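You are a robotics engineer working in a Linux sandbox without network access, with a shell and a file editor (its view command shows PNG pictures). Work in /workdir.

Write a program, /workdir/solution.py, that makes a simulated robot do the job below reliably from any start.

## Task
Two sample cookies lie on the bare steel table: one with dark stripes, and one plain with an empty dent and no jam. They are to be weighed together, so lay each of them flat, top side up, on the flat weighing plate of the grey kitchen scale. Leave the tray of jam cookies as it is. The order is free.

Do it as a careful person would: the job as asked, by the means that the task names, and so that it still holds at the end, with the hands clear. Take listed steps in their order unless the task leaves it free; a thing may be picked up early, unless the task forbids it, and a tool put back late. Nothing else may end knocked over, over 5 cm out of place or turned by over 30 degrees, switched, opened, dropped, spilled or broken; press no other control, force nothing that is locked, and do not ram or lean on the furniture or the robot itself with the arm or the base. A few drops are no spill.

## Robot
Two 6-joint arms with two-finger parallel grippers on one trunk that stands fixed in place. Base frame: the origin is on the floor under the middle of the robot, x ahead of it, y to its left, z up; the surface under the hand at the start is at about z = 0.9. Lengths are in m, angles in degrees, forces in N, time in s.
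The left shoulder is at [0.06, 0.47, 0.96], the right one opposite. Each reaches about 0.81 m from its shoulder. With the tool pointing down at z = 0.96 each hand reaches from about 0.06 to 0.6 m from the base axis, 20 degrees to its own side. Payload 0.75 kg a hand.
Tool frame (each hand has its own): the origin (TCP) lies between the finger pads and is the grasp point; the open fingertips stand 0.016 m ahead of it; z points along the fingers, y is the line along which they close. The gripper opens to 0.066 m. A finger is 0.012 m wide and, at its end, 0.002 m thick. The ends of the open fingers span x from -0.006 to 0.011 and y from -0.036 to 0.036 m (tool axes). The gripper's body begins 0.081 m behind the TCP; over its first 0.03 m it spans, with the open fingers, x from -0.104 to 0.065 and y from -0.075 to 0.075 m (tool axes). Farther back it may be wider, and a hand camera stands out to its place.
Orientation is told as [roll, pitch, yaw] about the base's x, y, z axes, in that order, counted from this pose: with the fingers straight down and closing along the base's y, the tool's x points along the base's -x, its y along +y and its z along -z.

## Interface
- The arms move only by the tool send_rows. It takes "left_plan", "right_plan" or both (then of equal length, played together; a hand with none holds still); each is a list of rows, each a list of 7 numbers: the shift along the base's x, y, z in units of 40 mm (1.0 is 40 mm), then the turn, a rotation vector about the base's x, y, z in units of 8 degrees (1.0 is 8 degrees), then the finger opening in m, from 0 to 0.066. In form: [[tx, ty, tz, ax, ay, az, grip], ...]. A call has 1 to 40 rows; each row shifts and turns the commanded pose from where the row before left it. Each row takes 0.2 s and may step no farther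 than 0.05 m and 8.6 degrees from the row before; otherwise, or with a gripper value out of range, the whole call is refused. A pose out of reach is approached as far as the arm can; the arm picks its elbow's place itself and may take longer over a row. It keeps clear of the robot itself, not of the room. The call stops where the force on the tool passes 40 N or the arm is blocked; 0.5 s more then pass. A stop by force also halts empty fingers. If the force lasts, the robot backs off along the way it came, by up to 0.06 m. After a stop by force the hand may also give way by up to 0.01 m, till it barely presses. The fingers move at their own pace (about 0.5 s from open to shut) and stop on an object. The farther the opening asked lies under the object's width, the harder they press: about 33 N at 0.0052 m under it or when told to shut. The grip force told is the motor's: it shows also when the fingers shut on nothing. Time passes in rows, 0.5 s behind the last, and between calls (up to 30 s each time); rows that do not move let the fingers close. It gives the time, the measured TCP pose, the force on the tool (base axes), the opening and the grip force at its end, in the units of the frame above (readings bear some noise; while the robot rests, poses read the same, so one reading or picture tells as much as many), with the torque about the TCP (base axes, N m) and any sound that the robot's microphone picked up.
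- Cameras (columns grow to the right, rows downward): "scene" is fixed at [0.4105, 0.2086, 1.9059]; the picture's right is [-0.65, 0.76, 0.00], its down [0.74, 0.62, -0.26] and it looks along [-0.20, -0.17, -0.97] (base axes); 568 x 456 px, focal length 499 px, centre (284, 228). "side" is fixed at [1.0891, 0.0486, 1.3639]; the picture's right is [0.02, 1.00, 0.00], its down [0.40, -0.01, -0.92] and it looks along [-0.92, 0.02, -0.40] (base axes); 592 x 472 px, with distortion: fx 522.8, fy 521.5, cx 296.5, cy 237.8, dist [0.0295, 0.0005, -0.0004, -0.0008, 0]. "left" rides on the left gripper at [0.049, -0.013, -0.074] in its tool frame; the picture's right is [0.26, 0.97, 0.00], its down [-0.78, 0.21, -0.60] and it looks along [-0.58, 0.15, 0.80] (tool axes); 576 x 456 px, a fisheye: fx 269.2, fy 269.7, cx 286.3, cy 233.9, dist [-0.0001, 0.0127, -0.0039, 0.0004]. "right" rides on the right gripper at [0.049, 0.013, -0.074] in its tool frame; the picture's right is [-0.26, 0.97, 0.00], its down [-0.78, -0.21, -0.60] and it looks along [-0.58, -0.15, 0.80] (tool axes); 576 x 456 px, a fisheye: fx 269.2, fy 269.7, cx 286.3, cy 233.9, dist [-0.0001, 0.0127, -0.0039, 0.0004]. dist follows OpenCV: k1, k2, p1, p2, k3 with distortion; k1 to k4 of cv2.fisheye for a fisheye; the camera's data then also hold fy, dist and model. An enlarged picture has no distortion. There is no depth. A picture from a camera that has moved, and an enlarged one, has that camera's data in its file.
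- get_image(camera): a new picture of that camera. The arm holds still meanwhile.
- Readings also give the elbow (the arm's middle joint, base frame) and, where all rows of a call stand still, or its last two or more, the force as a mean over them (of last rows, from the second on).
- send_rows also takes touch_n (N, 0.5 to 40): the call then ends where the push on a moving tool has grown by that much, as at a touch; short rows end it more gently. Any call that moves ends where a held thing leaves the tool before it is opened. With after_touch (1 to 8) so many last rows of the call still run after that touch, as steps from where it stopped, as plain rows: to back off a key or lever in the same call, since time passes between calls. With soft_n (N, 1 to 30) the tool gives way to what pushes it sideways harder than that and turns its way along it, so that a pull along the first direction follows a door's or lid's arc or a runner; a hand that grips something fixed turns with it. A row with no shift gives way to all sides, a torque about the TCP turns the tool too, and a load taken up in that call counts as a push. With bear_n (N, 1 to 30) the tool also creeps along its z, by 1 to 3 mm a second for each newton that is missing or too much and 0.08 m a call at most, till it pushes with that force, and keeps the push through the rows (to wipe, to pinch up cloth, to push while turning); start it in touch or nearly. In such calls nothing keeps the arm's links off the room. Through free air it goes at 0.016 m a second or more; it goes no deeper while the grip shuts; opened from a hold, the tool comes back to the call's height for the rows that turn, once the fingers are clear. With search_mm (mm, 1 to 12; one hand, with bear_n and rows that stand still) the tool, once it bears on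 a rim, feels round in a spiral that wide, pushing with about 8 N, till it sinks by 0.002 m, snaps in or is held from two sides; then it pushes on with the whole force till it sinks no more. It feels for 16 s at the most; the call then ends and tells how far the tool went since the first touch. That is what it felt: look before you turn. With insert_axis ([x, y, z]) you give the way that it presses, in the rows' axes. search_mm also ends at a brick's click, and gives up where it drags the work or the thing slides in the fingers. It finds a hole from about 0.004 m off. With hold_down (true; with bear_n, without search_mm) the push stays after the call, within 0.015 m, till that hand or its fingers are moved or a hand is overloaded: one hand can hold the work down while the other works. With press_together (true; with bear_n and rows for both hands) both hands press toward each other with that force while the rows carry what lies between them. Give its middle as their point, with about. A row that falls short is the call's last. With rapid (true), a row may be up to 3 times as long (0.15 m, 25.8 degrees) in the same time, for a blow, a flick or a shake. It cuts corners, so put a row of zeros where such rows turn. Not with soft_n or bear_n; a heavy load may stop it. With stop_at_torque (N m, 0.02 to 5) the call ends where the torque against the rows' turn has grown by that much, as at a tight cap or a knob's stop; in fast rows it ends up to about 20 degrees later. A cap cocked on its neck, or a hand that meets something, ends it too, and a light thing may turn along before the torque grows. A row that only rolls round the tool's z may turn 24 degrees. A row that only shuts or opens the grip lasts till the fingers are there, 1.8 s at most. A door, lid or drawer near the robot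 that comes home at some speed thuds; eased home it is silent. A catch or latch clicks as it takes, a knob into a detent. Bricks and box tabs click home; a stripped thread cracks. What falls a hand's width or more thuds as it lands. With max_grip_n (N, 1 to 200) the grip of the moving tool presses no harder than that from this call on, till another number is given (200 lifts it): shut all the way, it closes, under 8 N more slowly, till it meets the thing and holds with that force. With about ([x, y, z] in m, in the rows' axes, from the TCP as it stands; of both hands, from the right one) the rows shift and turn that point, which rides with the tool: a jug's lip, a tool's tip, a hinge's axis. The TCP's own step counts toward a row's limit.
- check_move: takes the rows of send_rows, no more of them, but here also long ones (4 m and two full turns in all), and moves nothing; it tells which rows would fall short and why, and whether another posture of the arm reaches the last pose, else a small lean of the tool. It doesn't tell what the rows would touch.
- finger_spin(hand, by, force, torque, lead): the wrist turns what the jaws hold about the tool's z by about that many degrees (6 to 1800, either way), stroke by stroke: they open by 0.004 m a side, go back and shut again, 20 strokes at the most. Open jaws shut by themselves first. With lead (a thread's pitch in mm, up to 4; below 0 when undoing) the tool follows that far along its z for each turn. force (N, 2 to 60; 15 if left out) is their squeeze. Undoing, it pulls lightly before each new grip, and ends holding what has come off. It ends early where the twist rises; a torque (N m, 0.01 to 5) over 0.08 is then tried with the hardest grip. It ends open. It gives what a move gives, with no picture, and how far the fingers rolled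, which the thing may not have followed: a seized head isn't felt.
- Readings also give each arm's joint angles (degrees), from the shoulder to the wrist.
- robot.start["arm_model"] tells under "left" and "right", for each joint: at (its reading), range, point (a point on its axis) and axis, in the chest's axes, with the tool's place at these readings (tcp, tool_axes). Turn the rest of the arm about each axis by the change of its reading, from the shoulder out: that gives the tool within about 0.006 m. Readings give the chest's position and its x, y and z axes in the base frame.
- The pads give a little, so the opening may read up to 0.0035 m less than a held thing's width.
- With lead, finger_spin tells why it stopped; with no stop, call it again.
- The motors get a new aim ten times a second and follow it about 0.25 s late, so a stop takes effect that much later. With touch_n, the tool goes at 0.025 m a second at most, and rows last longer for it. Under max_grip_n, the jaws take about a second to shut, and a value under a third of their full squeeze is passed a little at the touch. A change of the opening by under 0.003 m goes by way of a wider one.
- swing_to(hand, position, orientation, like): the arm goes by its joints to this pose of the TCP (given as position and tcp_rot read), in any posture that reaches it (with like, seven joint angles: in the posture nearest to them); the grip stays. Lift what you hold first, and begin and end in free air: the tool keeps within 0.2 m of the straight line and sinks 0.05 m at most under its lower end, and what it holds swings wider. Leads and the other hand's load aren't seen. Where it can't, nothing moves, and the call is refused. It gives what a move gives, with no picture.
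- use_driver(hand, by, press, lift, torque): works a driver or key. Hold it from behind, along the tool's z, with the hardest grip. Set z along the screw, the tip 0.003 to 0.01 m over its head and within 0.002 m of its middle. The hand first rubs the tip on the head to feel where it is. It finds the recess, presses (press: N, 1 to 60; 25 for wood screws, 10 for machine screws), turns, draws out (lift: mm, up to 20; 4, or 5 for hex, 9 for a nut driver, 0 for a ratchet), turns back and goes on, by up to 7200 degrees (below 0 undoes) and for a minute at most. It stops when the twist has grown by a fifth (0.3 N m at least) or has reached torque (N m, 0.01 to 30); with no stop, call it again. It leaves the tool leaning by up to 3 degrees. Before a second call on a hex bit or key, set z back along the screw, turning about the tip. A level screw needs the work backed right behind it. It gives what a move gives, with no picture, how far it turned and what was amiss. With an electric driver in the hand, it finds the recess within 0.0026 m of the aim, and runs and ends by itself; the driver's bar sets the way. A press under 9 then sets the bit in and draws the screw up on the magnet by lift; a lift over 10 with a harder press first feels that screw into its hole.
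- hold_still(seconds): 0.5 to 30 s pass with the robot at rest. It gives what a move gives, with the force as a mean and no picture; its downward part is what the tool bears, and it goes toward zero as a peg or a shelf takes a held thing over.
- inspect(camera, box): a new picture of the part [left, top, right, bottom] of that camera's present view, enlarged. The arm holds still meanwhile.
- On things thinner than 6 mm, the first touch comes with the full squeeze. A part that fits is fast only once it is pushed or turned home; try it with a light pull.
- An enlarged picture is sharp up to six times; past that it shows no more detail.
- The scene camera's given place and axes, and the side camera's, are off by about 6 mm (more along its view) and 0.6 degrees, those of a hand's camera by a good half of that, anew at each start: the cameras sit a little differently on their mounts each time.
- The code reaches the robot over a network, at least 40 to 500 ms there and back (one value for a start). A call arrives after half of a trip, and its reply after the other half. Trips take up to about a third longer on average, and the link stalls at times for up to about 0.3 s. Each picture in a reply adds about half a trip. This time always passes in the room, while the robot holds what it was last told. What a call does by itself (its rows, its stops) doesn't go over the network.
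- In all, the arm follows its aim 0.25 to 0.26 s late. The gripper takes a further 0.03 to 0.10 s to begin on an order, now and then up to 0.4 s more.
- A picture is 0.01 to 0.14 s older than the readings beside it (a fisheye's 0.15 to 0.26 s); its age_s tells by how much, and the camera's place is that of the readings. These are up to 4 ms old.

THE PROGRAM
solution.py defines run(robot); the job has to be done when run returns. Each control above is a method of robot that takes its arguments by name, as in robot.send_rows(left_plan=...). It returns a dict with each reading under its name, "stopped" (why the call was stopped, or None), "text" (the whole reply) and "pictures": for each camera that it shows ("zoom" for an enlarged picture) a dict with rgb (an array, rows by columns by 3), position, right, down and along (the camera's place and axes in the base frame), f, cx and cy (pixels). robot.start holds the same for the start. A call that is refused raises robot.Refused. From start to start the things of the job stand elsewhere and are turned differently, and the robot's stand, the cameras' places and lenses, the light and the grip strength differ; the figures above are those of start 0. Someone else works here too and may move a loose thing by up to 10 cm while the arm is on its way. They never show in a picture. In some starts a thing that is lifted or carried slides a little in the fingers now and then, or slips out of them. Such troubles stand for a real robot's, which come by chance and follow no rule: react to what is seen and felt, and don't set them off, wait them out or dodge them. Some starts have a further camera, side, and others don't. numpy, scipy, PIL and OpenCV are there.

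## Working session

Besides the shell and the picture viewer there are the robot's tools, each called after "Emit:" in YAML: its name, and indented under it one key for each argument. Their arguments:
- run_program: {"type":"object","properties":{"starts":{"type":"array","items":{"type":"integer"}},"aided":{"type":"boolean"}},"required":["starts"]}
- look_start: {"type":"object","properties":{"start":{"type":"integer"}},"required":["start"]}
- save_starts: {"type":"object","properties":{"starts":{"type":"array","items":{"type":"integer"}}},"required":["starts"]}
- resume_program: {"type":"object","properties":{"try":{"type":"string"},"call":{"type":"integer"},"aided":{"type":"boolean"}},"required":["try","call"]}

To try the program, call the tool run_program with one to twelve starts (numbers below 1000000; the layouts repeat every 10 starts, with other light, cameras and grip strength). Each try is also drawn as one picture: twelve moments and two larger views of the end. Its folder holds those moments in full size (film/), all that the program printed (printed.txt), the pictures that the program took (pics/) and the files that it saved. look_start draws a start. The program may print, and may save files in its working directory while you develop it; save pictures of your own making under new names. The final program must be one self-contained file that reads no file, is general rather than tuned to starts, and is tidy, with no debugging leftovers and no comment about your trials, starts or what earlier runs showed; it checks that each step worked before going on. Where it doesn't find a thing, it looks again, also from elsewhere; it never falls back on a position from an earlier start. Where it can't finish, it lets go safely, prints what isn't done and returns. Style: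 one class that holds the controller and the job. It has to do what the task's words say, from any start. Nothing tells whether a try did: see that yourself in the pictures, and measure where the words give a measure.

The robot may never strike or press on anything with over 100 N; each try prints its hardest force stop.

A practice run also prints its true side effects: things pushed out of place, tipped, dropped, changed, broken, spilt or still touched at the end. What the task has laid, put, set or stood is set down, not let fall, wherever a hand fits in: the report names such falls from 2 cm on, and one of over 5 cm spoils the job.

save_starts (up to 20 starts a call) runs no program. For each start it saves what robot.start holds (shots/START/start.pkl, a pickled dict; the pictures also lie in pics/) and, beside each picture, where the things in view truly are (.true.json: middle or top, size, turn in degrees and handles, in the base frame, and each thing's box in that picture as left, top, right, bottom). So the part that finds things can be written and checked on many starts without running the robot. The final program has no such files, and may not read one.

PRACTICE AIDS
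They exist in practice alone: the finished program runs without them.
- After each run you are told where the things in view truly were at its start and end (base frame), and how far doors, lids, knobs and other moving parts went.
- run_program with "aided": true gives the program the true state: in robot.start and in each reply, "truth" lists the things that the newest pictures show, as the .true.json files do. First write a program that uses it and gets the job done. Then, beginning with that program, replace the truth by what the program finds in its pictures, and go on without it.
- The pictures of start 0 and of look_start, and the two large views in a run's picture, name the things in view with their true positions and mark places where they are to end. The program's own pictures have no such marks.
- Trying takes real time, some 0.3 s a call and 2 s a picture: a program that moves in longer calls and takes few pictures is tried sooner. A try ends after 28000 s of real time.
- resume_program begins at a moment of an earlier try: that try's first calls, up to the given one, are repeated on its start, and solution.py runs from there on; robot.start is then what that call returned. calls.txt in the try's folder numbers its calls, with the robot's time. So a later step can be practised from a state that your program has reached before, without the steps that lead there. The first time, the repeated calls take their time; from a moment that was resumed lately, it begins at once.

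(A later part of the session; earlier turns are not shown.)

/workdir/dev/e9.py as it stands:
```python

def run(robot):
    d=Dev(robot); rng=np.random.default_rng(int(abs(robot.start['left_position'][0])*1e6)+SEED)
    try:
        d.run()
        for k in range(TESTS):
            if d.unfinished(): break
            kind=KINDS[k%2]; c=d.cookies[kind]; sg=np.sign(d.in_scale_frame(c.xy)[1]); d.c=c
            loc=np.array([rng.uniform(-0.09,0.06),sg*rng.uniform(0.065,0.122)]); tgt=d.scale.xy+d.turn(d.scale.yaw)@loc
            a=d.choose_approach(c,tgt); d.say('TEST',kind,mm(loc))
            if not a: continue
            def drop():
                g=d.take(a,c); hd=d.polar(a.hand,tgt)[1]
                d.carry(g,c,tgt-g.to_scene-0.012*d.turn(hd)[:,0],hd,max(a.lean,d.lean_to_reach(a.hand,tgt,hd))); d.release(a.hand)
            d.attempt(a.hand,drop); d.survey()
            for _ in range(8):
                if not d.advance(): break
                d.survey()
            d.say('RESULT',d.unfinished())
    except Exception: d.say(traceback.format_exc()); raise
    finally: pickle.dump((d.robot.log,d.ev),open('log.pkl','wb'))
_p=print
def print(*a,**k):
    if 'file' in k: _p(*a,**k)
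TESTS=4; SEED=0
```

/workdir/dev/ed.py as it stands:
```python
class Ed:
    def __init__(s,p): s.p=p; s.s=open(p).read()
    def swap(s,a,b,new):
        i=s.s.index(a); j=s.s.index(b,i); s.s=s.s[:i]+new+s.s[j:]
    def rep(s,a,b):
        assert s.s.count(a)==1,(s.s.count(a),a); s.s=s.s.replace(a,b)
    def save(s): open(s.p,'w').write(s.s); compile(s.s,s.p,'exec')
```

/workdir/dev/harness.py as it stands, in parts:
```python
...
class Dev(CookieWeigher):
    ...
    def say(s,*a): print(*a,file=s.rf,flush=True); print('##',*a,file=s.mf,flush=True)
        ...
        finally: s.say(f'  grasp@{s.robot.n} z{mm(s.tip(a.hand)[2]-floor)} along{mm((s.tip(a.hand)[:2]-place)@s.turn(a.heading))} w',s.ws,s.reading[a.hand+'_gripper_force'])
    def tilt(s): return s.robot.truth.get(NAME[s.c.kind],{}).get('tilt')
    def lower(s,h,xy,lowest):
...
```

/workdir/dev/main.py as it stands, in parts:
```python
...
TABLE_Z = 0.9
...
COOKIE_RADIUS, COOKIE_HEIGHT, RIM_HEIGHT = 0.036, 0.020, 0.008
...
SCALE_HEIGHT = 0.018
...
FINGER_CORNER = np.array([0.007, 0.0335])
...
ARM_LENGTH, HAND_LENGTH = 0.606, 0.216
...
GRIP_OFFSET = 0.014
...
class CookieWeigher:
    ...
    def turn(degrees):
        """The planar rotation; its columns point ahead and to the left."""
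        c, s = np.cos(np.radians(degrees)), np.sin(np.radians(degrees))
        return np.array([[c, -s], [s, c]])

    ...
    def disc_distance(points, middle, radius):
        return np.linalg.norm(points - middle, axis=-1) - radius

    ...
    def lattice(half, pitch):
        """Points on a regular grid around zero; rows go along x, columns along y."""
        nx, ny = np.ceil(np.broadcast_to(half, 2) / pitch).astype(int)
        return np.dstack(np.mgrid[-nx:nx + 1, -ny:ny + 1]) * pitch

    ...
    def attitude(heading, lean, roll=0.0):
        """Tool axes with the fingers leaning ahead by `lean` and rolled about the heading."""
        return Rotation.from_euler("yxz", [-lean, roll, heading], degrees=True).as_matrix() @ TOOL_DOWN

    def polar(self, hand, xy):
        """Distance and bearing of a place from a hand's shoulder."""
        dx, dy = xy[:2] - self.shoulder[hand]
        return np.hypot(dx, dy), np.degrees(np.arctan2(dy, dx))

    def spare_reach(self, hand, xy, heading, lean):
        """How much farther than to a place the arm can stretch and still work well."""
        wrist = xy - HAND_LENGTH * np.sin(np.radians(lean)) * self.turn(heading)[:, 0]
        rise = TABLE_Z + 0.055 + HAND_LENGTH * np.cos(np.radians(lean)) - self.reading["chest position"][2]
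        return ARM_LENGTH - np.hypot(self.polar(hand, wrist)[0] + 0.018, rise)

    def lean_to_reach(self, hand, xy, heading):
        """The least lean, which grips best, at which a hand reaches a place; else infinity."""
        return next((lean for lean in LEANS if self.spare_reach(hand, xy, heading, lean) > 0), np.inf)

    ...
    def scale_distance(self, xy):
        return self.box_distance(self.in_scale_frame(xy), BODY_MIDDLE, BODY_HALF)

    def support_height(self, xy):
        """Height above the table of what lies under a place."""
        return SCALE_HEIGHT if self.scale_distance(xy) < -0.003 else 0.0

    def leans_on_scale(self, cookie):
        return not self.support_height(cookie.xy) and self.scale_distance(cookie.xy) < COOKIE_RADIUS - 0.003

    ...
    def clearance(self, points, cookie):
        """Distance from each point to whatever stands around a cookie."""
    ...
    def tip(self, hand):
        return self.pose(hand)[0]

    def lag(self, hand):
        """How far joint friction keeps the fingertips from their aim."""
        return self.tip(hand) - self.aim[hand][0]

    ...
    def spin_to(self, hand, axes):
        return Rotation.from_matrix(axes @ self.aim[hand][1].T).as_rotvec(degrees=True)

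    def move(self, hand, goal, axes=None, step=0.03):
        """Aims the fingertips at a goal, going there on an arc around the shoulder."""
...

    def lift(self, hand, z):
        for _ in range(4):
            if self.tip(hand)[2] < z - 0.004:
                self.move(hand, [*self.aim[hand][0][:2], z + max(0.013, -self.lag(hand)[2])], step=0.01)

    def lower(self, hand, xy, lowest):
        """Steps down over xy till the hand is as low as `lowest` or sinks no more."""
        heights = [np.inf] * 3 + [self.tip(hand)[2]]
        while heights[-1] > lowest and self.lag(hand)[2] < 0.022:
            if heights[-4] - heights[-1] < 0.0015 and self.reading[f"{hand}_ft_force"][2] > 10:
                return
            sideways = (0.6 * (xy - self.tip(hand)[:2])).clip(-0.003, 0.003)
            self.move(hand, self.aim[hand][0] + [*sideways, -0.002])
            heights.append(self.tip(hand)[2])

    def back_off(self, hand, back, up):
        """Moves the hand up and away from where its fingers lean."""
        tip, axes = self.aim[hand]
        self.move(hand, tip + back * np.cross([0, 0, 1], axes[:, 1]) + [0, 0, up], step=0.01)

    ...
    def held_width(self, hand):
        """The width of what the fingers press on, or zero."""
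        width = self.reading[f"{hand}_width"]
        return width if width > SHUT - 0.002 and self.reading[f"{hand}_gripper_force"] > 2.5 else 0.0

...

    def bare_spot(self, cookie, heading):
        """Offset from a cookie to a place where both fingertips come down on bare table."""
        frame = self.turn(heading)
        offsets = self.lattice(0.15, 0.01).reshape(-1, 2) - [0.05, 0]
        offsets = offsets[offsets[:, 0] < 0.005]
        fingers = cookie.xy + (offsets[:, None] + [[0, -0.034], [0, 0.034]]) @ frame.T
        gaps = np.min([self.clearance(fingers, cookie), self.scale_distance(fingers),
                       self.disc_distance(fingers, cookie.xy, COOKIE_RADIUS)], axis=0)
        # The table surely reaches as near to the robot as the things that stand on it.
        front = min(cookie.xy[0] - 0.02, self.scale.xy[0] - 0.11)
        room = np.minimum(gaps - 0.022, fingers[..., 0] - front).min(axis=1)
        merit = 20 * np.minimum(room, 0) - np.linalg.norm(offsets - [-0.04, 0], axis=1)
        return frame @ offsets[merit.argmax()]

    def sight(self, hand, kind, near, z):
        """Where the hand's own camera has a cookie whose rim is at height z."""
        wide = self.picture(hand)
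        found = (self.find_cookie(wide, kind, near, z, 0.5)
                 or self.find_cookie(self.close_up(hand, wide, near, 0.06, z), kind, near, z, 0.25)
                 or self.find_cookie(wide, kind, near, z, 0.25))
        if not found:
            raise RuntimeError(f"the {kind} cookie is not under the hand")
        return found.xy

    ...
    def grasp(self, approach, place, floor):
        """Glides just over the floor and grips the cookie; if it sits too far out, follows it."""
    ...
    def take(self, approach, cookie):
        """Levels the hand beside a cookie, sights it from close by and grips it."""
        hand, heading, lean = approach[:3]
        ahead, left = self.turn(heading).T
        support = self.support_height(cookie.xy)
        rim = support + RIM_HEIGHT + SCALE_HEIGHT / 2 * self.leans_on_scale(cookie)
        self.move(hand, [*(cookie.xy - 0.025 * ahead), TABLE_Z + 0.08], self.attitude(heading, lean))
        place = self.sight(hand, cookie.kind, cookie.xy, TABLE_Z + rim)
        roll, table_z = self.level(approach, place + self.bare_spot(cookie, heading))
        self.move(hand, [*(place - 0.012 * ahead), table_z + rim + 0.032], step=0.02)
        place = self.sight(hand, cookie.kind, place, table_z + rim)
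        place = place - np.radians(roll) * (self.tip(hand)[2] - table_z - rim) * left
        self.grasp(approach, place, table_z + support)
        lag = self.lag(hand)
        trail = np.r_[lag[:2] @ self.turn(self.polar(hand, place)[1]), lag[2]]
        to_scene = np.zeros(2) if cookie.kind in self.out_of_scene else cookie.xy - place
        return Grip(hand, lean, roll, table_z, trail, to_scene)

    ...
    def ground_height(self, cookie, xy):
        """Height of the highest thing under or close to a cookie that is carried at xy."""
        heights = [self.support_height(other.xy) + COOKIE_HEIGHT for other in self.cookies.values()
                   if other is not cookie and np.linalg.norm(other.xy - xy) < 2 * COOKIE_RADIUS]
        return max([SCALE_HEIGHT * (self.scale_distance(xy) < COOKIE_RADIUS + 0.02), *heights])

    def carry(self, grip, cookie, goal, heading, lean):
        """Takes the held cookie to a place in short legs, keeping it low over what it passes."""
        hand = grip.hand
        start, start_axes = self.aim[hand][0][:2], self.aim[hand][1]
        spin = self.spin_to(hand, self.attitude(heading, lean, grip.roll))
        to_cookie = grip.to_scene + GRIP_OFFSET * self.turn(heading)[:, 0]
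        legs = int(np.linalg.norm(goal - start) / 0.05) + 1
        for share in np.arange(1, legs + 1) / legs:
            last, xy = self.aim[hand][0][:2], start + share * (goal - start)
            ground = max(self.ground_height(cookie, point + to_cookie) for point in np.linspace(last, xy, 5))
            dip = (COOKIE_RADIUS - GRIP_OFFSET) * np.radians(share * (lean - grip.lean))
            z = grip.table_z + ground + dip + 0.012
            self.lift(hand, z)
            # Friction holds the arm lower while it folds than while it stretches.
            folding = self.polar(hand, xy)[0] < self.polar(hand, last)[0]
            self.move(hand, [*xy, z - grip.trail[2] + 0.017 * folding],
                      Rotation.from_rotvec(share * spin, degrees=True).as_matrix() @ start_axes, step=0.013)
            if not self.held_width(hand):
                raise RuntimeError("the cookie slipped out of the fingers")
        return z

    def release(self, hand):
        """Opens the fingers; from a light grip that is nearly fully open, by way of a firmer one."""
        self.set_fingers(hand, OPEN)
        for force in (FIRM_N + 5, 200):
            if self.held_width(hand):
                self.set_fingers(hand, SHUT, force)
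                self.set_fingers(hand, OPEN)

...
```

```bash
cd /workdir && PYTHONPATH=dev python3 - <<'EOF'
from ed import Ed
e=Ed('dev/main.py')
e.rep('''        dx, dy = xy[:2] - self.shoulder[hand]
''','''        dx, dy = (xy[..., :2] - self.shoulder[hand]).T
''')
e.swap('    def lift','    def back_off','''    def lift(self, hand, z):
        """Raises the aim till the fingertips have followed to a height."""
        for _ in range(5):
            if self.tip(hand)[2] < z - 0.003:
                self.move(hand, [*self.aim[hand][0][:2], z + 0.004 - self.lag(hand)[2]], step=0.01)

    def lower(self, hand, xy, floor):
        """Steps down over xy till the hand sinks no more, which is expected at `floor`."""
        heights = [np.inf] * 3 + [self.tip(hand)[2]]
        while heights[-1] > floor - 0.005 and self.lag(hand)[2] < 0.022:
            high = heights[-1] > floor + 0.004
            if heights[-4 if high else -3] - heights[-1] < 0.0015 and self.reading[f"{hand}_ft_force"][2] > 10:
                return
            sideways = high * (0.6 * (xy - self.tip(hand)[:2])).clip(-0.003, 0.003)
            self.move(hand, self.aim[hand][0] + [*sideways, -0.002])
            heights.append(self.tip(hand)[2])

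''')
e.swap('    def bare_spot','    def sight','''    def bare_spot(self, approach, cookie):
        """Offset from a cookie to a place where both fingertips come down on bare table."""
        hand, heading, lean = approach[:3]
        frame = self.turn(heading)
        offsets = self.lattice(0.2, 0.01).reshape(-1, 2)
        spots = cookie.xy + offsets @ frame.T
        fingers = spots[:, None] + np.outer([-1, 1], FINGER_CORNER[1] * frame[:, 1])
        gaps = np.min([self.clearance(fingers, cookie), self.scale_distance(fingers),
                       self.disc_distance(fingers, cookie.xy, COOKIE_RADIUS)], axis=0)
        # The table is only known to reach, and to be free, as far as the things that stand on it.
        front = min(cookie.xy[0] - 0.02, self.scale.xy[0] - 0.11)
        back = max(cookie.xy[0] + 0.02, self.scale.xy[0] + 0.07)
        room = np.min([gaps - 0.022, fingers[..., 0] - front, back - fingers[..., 0]], axis=(0, 2))
        room = np.minimum(room, self.spare_reach(hand, spots, heading, lean) - 0.01)
        merit = 20 * np.minimum(room, 0) - np.linalg.norm(offsets - [-0.04, 0], axis=1)
        return frame @ offsets[merit.argmax()]

''')
e.rep('self.bare_spot(cookie, heading)','self.bare_spot(approach, cookie)')
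e.rep('''        support = self.support_height(cookie.xy)
        rim = support + RIM_HEIGHT + SCALE_HEIGHT / 2 * self.leans_on_scale(cookie)
''','''        support = SCALE_HEIGHT / 3 if self.leans_on_scale(cookie) else self.support_height(cookie.xy)
        rim = support + RIM_HEIGHT
''')
e.swap('    def carry','    def release','''    def carry(self, grip, cookie, goal, heading, lean):
        """Takes the held cookie to a place in short legs, low over what it passes; gives the height."""
        hand = grip.hand
        start, start_axes = self.aim[hand][0][:2], self.aim[hand][1]
        spin = self.spin_to(hand, self.attitude(heading, lean, grip.roll))
        to_cookie = grip.to_scene + GRIP_OFFSET * self.turn(heading)[:, 0]
        length = max(np.linalg.norm(goal - start), 0.04)
        for share in [*np.arange(0.01, length - 0.01, 0.05) / length, 1]:
            last, last_axes = self.aim[hand][0][:2], self.aim[hand][1]
            xy = start + share * (goal - start)
            axes = Rotation.from_rotvec(share * spin, degrees=True).as_matrix() @ start_axes
            ground = max(self.ground_height(cookie, point + to_cookie) for point in np.linspace(last, xy, 5))
            dip = (COOKIE_RADIUS - GRIP_OFFSET) * np.radians(share * (lean - grip.lean))
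            z = grip.table_z + ground + dip + 0.012
            self.lift(hand, z)
            # Friction holds the hand lower while the arm folds than while it stretches.
            folding = self.wrist_distance(hand, xy, axes) < self.wrist_distance(hand, last, last_axes)
            self.move(hand, [*xy, z - grip.trail[2] + 0.017 * folding], axes, step=0.013)
            if not self.held_width(hand):
                raise RuntimeError("the cookie slipped out of the fingers")
        return z

''')
e.swap('    def spare_reach','    def lean_to_reach','''    def wrist_distance(self, hand, xy, axes):
        return self.polar(hand, xy - HAND_LENGTH * axes[:2, 2])[0]

    def spare_reach(self, hand, xy, heading, lean):
        """How much farther than to a place the arm can stretch and still work well."""
        axes = self.attitude(heading, lean)
        rise = TABLE_Z + 0.055 - HAND_LENGTH * axes[2, 2] - self.reading["chest position"][2]
        return ARM_LENGTH - np.hypot(self.wrist_distance(hand, xy, axes) + 0.018, rise)

''')
e.save()
e=Ed('dev/harness.py')
e.rep('    def tilt(s)','''    def lift(s,h,z):
        s.dz.append(round((s.tip(h)[2]-s.z0)*1e3)); s.z0=z; super().lift(h,z)
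    def carry(s,g,*a):
        s.dz=[]; s.z0=s.tip(g.hand)[2]
        try: return super().carry(g,*a)
        finally: s.say('  carry dz',s.dz[1:]+[round((s.tip(g.hand)[2]-s.z0)*1e3)])
    def tilt(s)''')
e.save()
EOF
cat > dev/res.py <<'EOF'
import sys,re,glob
for pat in sys.argv[1:]:
  for r in sorted(glob.glob('runs/'+pat)):
    out=f'== {r[5:]}'; sc0=None
    for l in open(r+'/res.txt'):
        l=l.rstrip().replace('striped','S').replace('plain','P')
        if l.startswith('survey'):
            m=re.search(r'scale \((.*?),(.*?)\)',l); sc=(float(m[1]),float(m[2])) if m else (0,0); sc0=sc0 or sc
            out+=' => '+' '.join(f"{k}({','.join(str(round(float(v))) for v in (t or q).split(','))})"+(f't{a}' if a not in('','0') else '') for k,q,t,a in sorted(re.findall(r'(\w) [\d.]+ rel\((.*?)\)(?: true\((.*?)\) t(\w+))?',l)))
            if max(abs(sc[0]-sc0[0]),abs(sc[1]-sc0[1]))>2.5: out+=f' SCALE MOVED {sc[0]-sc0[0]:.0f},{sc[1]-sc0[1]:.0f}'
            sc0=sc; out+='\n'
        elif m:=re.match(r' (\w)\w+ (\w) head \S+ swerve (\S+) lean (\S+) travel \((.*?)\)',l): out+=f' {m[1]}{m[2]} sw{m[3]} L{m[4]} tr{float(m[5]):.0f}'
        elif m:=re.match(r'  grasp@(\d+) z\((.*?)\).* w (\[.*\])',l): out+=f" @{m[1]} z{m[2]} {m[3].replace(' ','').replace(',0.0',',0')}"
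        elif m:=re.match(r'  carry dz (.*)',l): v=eval(m[1]); out+=f' dz{min(v)}..{max(v)}'
        elif m:=re.match(r'  lower .* z \((.*?)\) Fz (\S+) tilt (\S+) w (\S+)',l): out+=f' low{m[1]} F{float(m[2]):.0f} t{m[3]} w{float(m[4])*1e3:.1f}'
        elif m:=re.match(r'  laid for \((.*?),(.*?)\)',l): out+=f' for({float(m[1]):.0f},{float(m[2]):.0f})'
        elif 'FAIL' in l: out+=' SLIP' if ('held thing' in l or 'slipped' in l) else ' '+l.strip()[:60]
        elif l.startswith('RESULT []'): pass
        else: out+=l+' '
    print(out.rstrip())
EOF
sed -i 's/SEED=0/SEED=1/' dev/e9.py; cat dev/main.py dev/harness.py dev/e9.py > solution.py
```

```text
(no output)
```

Emit:
run_program:
  starts: [3,13,2,24]
  aided: true

```text
start 3: the program ran to its end; ended at 888 s after 559 calls; force stops 0; side effects: none; picture: runs/024_start3/film.png
truly, at the start (base frame, m): striped cookie middle [0.366, 0.32, 0.91], turned 134.0 degrees; kitchen scale pan top [0.458, 0.0, 0.918], turned -90.0 degrees; plain test cookie middle [0.405, -0.325, 0.91], turned 167.0 degrees; kitchen scale tare button middle [0.354, -0.055, 0.919], slid to -0.0 (shut 0.0, open 0.002); kitchen scale middle [0.44, 0.0, 0.909], turned -90.0 degrees; jam cookie middle [0.648, -0.159, 0.913], turned -45.0 degrees; jam cookie middle [0.658, -0.059, 0.913], turned -63.0 degrees; jam cookie middle [0.66, -0.267, 0.913], turned 56.0 degrees; jam cookie middle [0.654, 0.048, 0.913], turned -115.0 degrees; jam cookie middle [0.658, 0.159, 0.913], turned 128.0 degrees; jam cookie middle [0.66, 0.245, 0.912], turned 18.0 degrees
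truly, at the end (base frame, m): striped cookie middle [0.493, 0.039, 0.928], turned -102.0 degrees; kitchen scale pan top [0.457, 0.0, 0.918], turned -90.0 degrees; plain test cookie middle [0.435, -0.036, 0.928], turned 38.0 degrees; kitchen scale tare button middle [0.353, -0.055, 0.919], slid to -0.0 (shut 0.0, open 0.002); kitchen scale middle [0.439, 0.0, 0.909], turned -90.0 degrees
truly, parts that move: kitchen scale tare button slides from 0 (shut) to 2 (open) mm: -0 at the start, -0 to -0 on the way, -0 at the end

start 13: the program ran to its end; ended at 724 s after 509 calls; force stops 0; side effects: none; picture: runs/024_start13/film.png
truly, at the start (base frame, m): striped cookie middle [0.366, 0.32, 0.91], turned 134.0 degrees; kitchen scale pan top [0.458, 0.0, 0.918], turned -90.0 degrees; plain test cookie middle [0.405, -0.325, 0.91], turned 167.0 degrees; kitchen scale tare button middle [0.354, -0.055, 0.919], slid to -0.0 (shut 0.0, open 0.002); kitchen scale middle [0.44, 0.0, 0.909], turned -90.0 degrees; jam cookie middle [0.654, 0.048, 0.913], turned -115.0 degrees; jam cookie middle [0.658, 0.159, 0.913], turned 128.0 degrees; jam cookie middle [0.648, -0.159, 0.913], turned -45.0 degrees; jam cookie middle [0.66, 0.245, 0.912], turned 18.0 degrees; jam cookie middle [0.658, -0.059, 0.913], turned -63.0 degrees
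truly, at the end (base frame, m): striped cookie middle [0.437, 0.021, 0.928], turned 83.0 degrees; kitchen scale pan top [0.458, 0.0, 0.918], turned -90.0 degrees; plain test cookie middle [0.493, -0.032, 0.928], turned 87.0 degrees; kitchen scale tare button middle [0.355, -0.056, 0.919], slid to -0.0 (shut 0.0, open 0.002); kitchen scale middle [0.44, 0.0, 0.909], turned -90.0 degrees
truly, parts that move: kitchen scale tare button slides from 0 (shut) to 2 (open) mm: -0 at the start, -0 to -0 on the way, -0 at the end

start 2: the program ran to its end; ended at 673 s after 396 calls; force stops 0; side effects: none; picture: runs/024_start2/film.png
truly, at the start (base frame, m): striped cookie middle [0.395, 0.268, 0.91], turned 98.0 degrees; kitchen scale pan top [0.458, 0.05, 0.918], turned -90.0 degrees; plain test cookie middle [0.437, -0.243, 0.91], turned 120.0 degrees; kitchen scale tare button middle [0.354, -0.005, 0.919], slid to -0.0 (shut 0.0, open 0.002); kitchen scale middle [0.44, 0.05, 0.909], turned -90.0 degrees; jam cookie middle [0.658, 0.209, 0.913], turned 128.0 degrees; jam cookie middle [0.654, 0.098, 0.913], turned -115.0 degrees; jam cookie middle [0.66, 0.295, 0.912], turned 18.0 degrees; jam cookie middle [0.648, -0.109, 0.913], turned -45.0 degrees; jam cookie middle [0.658, -0.009, 0.913], turned -63.0 degrees; jam cookie middle [0.66, -0.217, 0.913], turned 56.0 degrees
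truly, at the end (base frame, m): striped cookie middle [0.469, 0.162, 0.919], turned 114.0 degrees; kitchen scale pan top [0.457, 0.05, 0.918], turned -90.0 degrees; plain test cookie middle [0.432, 0.023, 0.928], turned 148.0 degrees; kitchen scale tare button middle [0.354, -0.005, 0.919], slid to -0.0 (shut 0.0, open 0.002); kitchen scale middle [0.439, 0.05, 0.909], turned -90.0 degrees
truly, parts that move: kitchen scale tare button slides from 0 (shut) to 2 (open) mm: -0 at the start, -0 to -0 on the way, -0 at the end

start 24: the program ran to its end; ended at 461 s after 339 calls; force stops 0; side effects: none; picture: runs/024_start24/film.png
truly, at the start (base frame, m): striped cookie middle [0.377, 0.222, 0.91], turned 29.0 degrees; kitchen scale pan top [0.408, 0.0, 0.918], turned -90.0 degrees; plain test cookie middle [0.361, -0.162, 0.91], turned -149.0 degrees; kitchen scale tare button middle [0.304, -0.055, 0.919], slid to -0.0 (shut 0.0, open 0.002); kitchen scale middle [0.39, 0.0, 0.909], turned -90.0 degrees; jam cookie middle [0.608, 0.159, 0.913], turned 128.0 degrees; jam cookie middle [0.61, 0.245, 0.912], turned 18.0 degrees; jam cookie middle [0.604, 0.048, 0.913], turned -115.0 degrees; jam cookie middle [0.598, -0.159, 0.913], turned -45.0 degrees; jam cookie middle [0.608, -0.059, 0.913], turned -63.0 degrees; jam cookie middle [0.61, -0.267, 0.913], turned 56.0 degrees; jam cookie middle [0.706, 0.153, 0.913], turned 180.0 degrees
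truly, at the end (base frame, m): striped cookie middle [0.377, 0.032, 0.928], turned 80.0 degrees; kitchen scale pan top [0.408, 0.0, 0.918], turned -90.0 degrees; plain test cookie middle [0.444, 0.014, 0.928], turned 171.0 degrees; kitchen scale tare button middle [0.303, -0.055, 0.919], slid to -0.0 (shut 0.0, open 0.002); kitchen scale middle [0.39, 0.0, 0.909], turned -90.0 degrees
truly, parts that move: kitchen scale tare button slides from 0 (shut) to 2 (open) mm: -0 at the start, -0 to -0 on the way, -0 at the end
```

```bash
cd /workdir && python3 dev/res.py '024_*'
```

```text
== 024_start13 => P(-53,-325) S(-92,320)
 rP sw0 L-4 tr42 @28 z2.1 [60.9,0,65.1,64.7] dz-4..1 low-0.2 F13 t3 w63.9 for(27,-30) => P(34,-33) S(-92,320)
 FAIL call 67 S the S cookie is not under the hand => P(34,-33) S(-105,386)
 lS sw0 L-8 tr42 @93 z2.7 [65.4,64.7] dz0..1 SLIP => P(34,-33) S(-75,320)
 lS sw0 L-8 tr42 @123 z2.3 [64.9,64.8] dz-4..-2 low3.8 F15 t3 w63.3 for(-23,26) => P(34,-33) S(-21,21)
TEST S (-59.3,85.2)  lS sw0 L12 tr-6 @173 z0.8 [65.1,64.7] dz-7..-2 => P(35,-34) S(-37,45)
 lS sw0 L4 tr15 @202 z0.8 [65.7,64.8] dz-7..-3 low-0.1 F16 t2 w64.7 for(-23,26) => P(34,-33) S(-22,20)
TEST P (-89.7,-95.1)  rP sw15 L18 tr2 @248 z0.6 [61.8,0,62.7,62.2] dz-7..4 => P(-31,-58) S(-22,20)
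 rP sw-50 L2 tr14 @277 z1.1 [0.0] SLIP => P(-4,-53) S(-19,22)
 rP sw-5 L8 tr2 @303 z0.2 [64.6,64.1] dz-3..-2 low-0.8 F11 t3 w63.9 for(30,-33) => P(33,-30) S(-19,22)
TEST S (-37.3,112.0)  lS sw0 L12 tr-8 @352 z0.7 [65.1,64.7] dz2..2 => P(38,-33) S(-19,18)
 rP sw20 L20 tr2 @382 z0.9 [57.0,0,58.7,58.0] dz-8..-4 low0.3 F15 t1 w55.3 for(31,-34) => P(40,-25) S(-21,21)
 rP sw25 L22 tr2 @426 z0.7 [57.3,0,57.1,56.7] dz-8..-2 SLIP => P(26,-37) S(-20,21)
TEST P (11.3,-81.8)  rP sw15 L16 tr2 @459 z0.6 [60.9,0,61.6,61.0] dz-6..0 => P(12,-109)t19 S(-22,21)
 rP sw50 L2 tr-8 @490 z-0.6 [62.4,62.0] dz-4..1 low-0.3 F12 t19 w60.7 for(30,-33) => P(35,-32) S(-21,21)
== 024_start2 => P(-21,-293) S(-63,218)
 lS sw0 L-8 tr42 @25 z1.5 [65.5,65.2] dz-4..-1 low2.7 F15 t3 w64.0 for(27,30) => P(-21,-293) S(27,28)
 FAIL call 64 P the P cookie is not under the hand => P(36,-369) S(27,28)
 rP sw0 L-4 tr42 @90 z1.2 [65.3,64.6] dz2..3 SLIP => P(38,-307) S(27,28)
 rP sw0 L-4 tr42 @120 z1.3 [65.2,65.0] dz-3..6 low-1.8 F14 t6 w64.0 for(-26,-29) => P(-24,-27) S(28,28)
TEST S (-52.8,98.4)  lS sw-20 L12 tr2 @169 z-0.0 [65.5,65.2] dz-5..6 => P(-25,-27) S(-39,112)t18
 lS sw-45 L-8 tr-8 @202 z4.2 [61.1,0] SLIP => P(-25,-27) S(-36,111)t19
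 lS sw-30 L-8 tr-8 @228 z3.8 [58.0,55.4] dz-14..-14 SLIP => P(-25,-27) S(-26,111)t19
 lS sw-50 L-8 tr-8 @255 z5.5 [63.2,61.2] dz-5..-5 SLIP => P(-25,-27) S(-22,113)t18
 lS sw-35 L-8 tr-8 @282 z3.6 [62.4,53.4] SLIP => P(-25,-27) S(-13,112)t18
 lS sw-55 L-8 tr-8 @311 z4.6 [61.5,56.3] dz-6..-6 SLIP => P(-25,-27) S(-9,113)t17
 lS sw-40 L-8 tr-8 @338 z3.0 [62.3,61.9] dz-11..-11 SLIP => P(-25,-27) S(2,112)t18
 lS sw-50 L-8 tr-8 @365 z4.9 [0.0,0] FAIL call 365 S the fingers closed without the cookie => P(-25,-27) S(2,112)t18
 lS sw-35 L-8 tr-8 @391 z2.9 [61.0,60.1] dz-7..-7 SLIP => P(-25,-27) S(12,112)t18
RESULT ['S']
== 024_start24 => P(-47,-162) S(-31,222)
 rP sw0 L-8 tr42 @25 z2.1 [65.4,64.8] dz-3..0 low-2.0 F15 t1 w62.3 for(27,-30) => P(26,-22) S(-31,223)
 lS sw0 L-8 tr42 @71 z1.0 [65.7,64.7] dz-3..0 low0.0 F14 t1 w63.5 for(-28,31) => P(26,-22) S(-29,26)
TEST S (5.5,76.5)  lS sw-50 L2 tr0 @116 z0.8 [65.5,64.7] dz0..3 => P(27,-23) S(8,73)
 lS sw0 L-2 tr15 @146 z2.1 [65.4,64.9] dz-2..0 low1.0 F14 t0 w64.7 for(-27,30) => P(27,-24) S(-29,25)
TEST P (-85.8,-99.7)  rP sw20 L10 tr0 @185 z0.7 [64.4,63.9] dz-6..8 => P(-92,-103)t22 S(-29,26)
 rP sw35 L-8 tr-8 @218 z4.1 [63.1,62.7] dz-4..1 low5.7 F15 t64 w62.3 for(26,-29) => P(30,-16) S(-29,26)
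TEST S (-32.8,70.0)  lS sw-45 L2 tr2 @260 z1.8 [65.2,65.0] dz-4..2 => P(30,-16) S(-36,66)
 lS sw0 L-8 tr15 @291 z1.8 [65.2,65.1] dz0..0 low-0.3 F16 t0 w64.7 for(-28,32) => P(30,-16) S(-29,29)
TEST P (7.8,-81.0)  rP sw25 L12 tr4 @333 z0.1 [65.2,64.7] dz-4..-4 => P(36,14) S(-31,32)
== 024_start3 => P(-53,-325) S(-92,320)
 lS sw0 L-4 tr42 @25 z1.8 [65.3,64.9] dz-6..0 low2.9 F15 t7 w63.0 for(27,30) => P(-53,-326) S(28,19)
 rP sw0 L-8 tr42 @76 z2.4 [65.2,64.7] dz-6..-1 low-0.3 F16 t0 w63.4 for(-29,-31) => P(-21,-29) S(29,19)
TEST S (-36.3,113.6)  lS sw-25 L20 tr-2 @130 z1.0 [62.4,0,62.7,62.1] dz-10..2 => P(-26,-34) S(-38,113)t18
 lS sw-45 L-4 tr-8 @164 z4.8 [61.9,59.7] dz-2..-2 SLIP => P(-26,-34) S(-24,112)t18
 lS sw-45 L-4 tr-8 @191 z1.6 [0.0,0] FAIL call 191 S the fingers closed without the cookie => P(-26,-34) S(-27,113)t17
 lS sw-45 L-4 tr-8 @217 z2.4 [59.5,57.7] dz-5..-5 SLIP => P(-26,-34) S(-25,112)t18
 lS sw-25 L-4 tr-8 @244 z4.1 [62.3,61.0] dz-5..-5 SLIP => P(-26,-34) S(-8,112)t18
 lS sw-45 L-4 tr-8 @271 z4.8 [58.9,0] SLIP => P(-26,-34) S(-3,112)t18
 lS sw-30 L-4 tr-8 @297 z4.1 [62.0,60.9] dz-5..-5 SLIP => P(-26,-34) S(21,113)t17
 lS sw-50 L2 tr-8 @324 z2.7 [62.4,61.9] dz-5..8 low1.6 F15 t20 w55.9 for(24,27) => P(-26,-34) S(29,10)
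TEST P (44.4,-106.2)  rP sw50 L12 tr0 @366 z0.3 [64.5,63.4] dz-5..4 => P(48,-106)t20 S(32,12)
 rP sw50 L16 tr-8 @397 z1.6 [61.0,60.7] dz-6..1 low0.8 F15 t1 w57.4 for(-30,-33) => P(-25,-27) S(32,12)
TEST S (17.9,66.7)  lS sw-35 L26 tr0 @441 z0.9 [64.3,63.7] dz-9..-3 => P(-29,-30) S(21,62)
 lS sw0 L10 tr18 @472 z0.8 [64.9,64.6] dz-6..-4 low-0.0 F14 t2 w64.5 for(24,28) => P(-29,-30) S(25,26)
TEST P (-58.8,-76.6)  rP sw20 L10 tr-4 @513 z0.7 [0.0,0] => P(-19,-7) S(35,38)
 lP sw25 L18 tr2 @542 z0.5 [57.4,0,59.3,58.5] dz-8..-6 low1.8 F13 t0 w57.6 for(-27,-30) => P(-22,-36) S(36,39)
```

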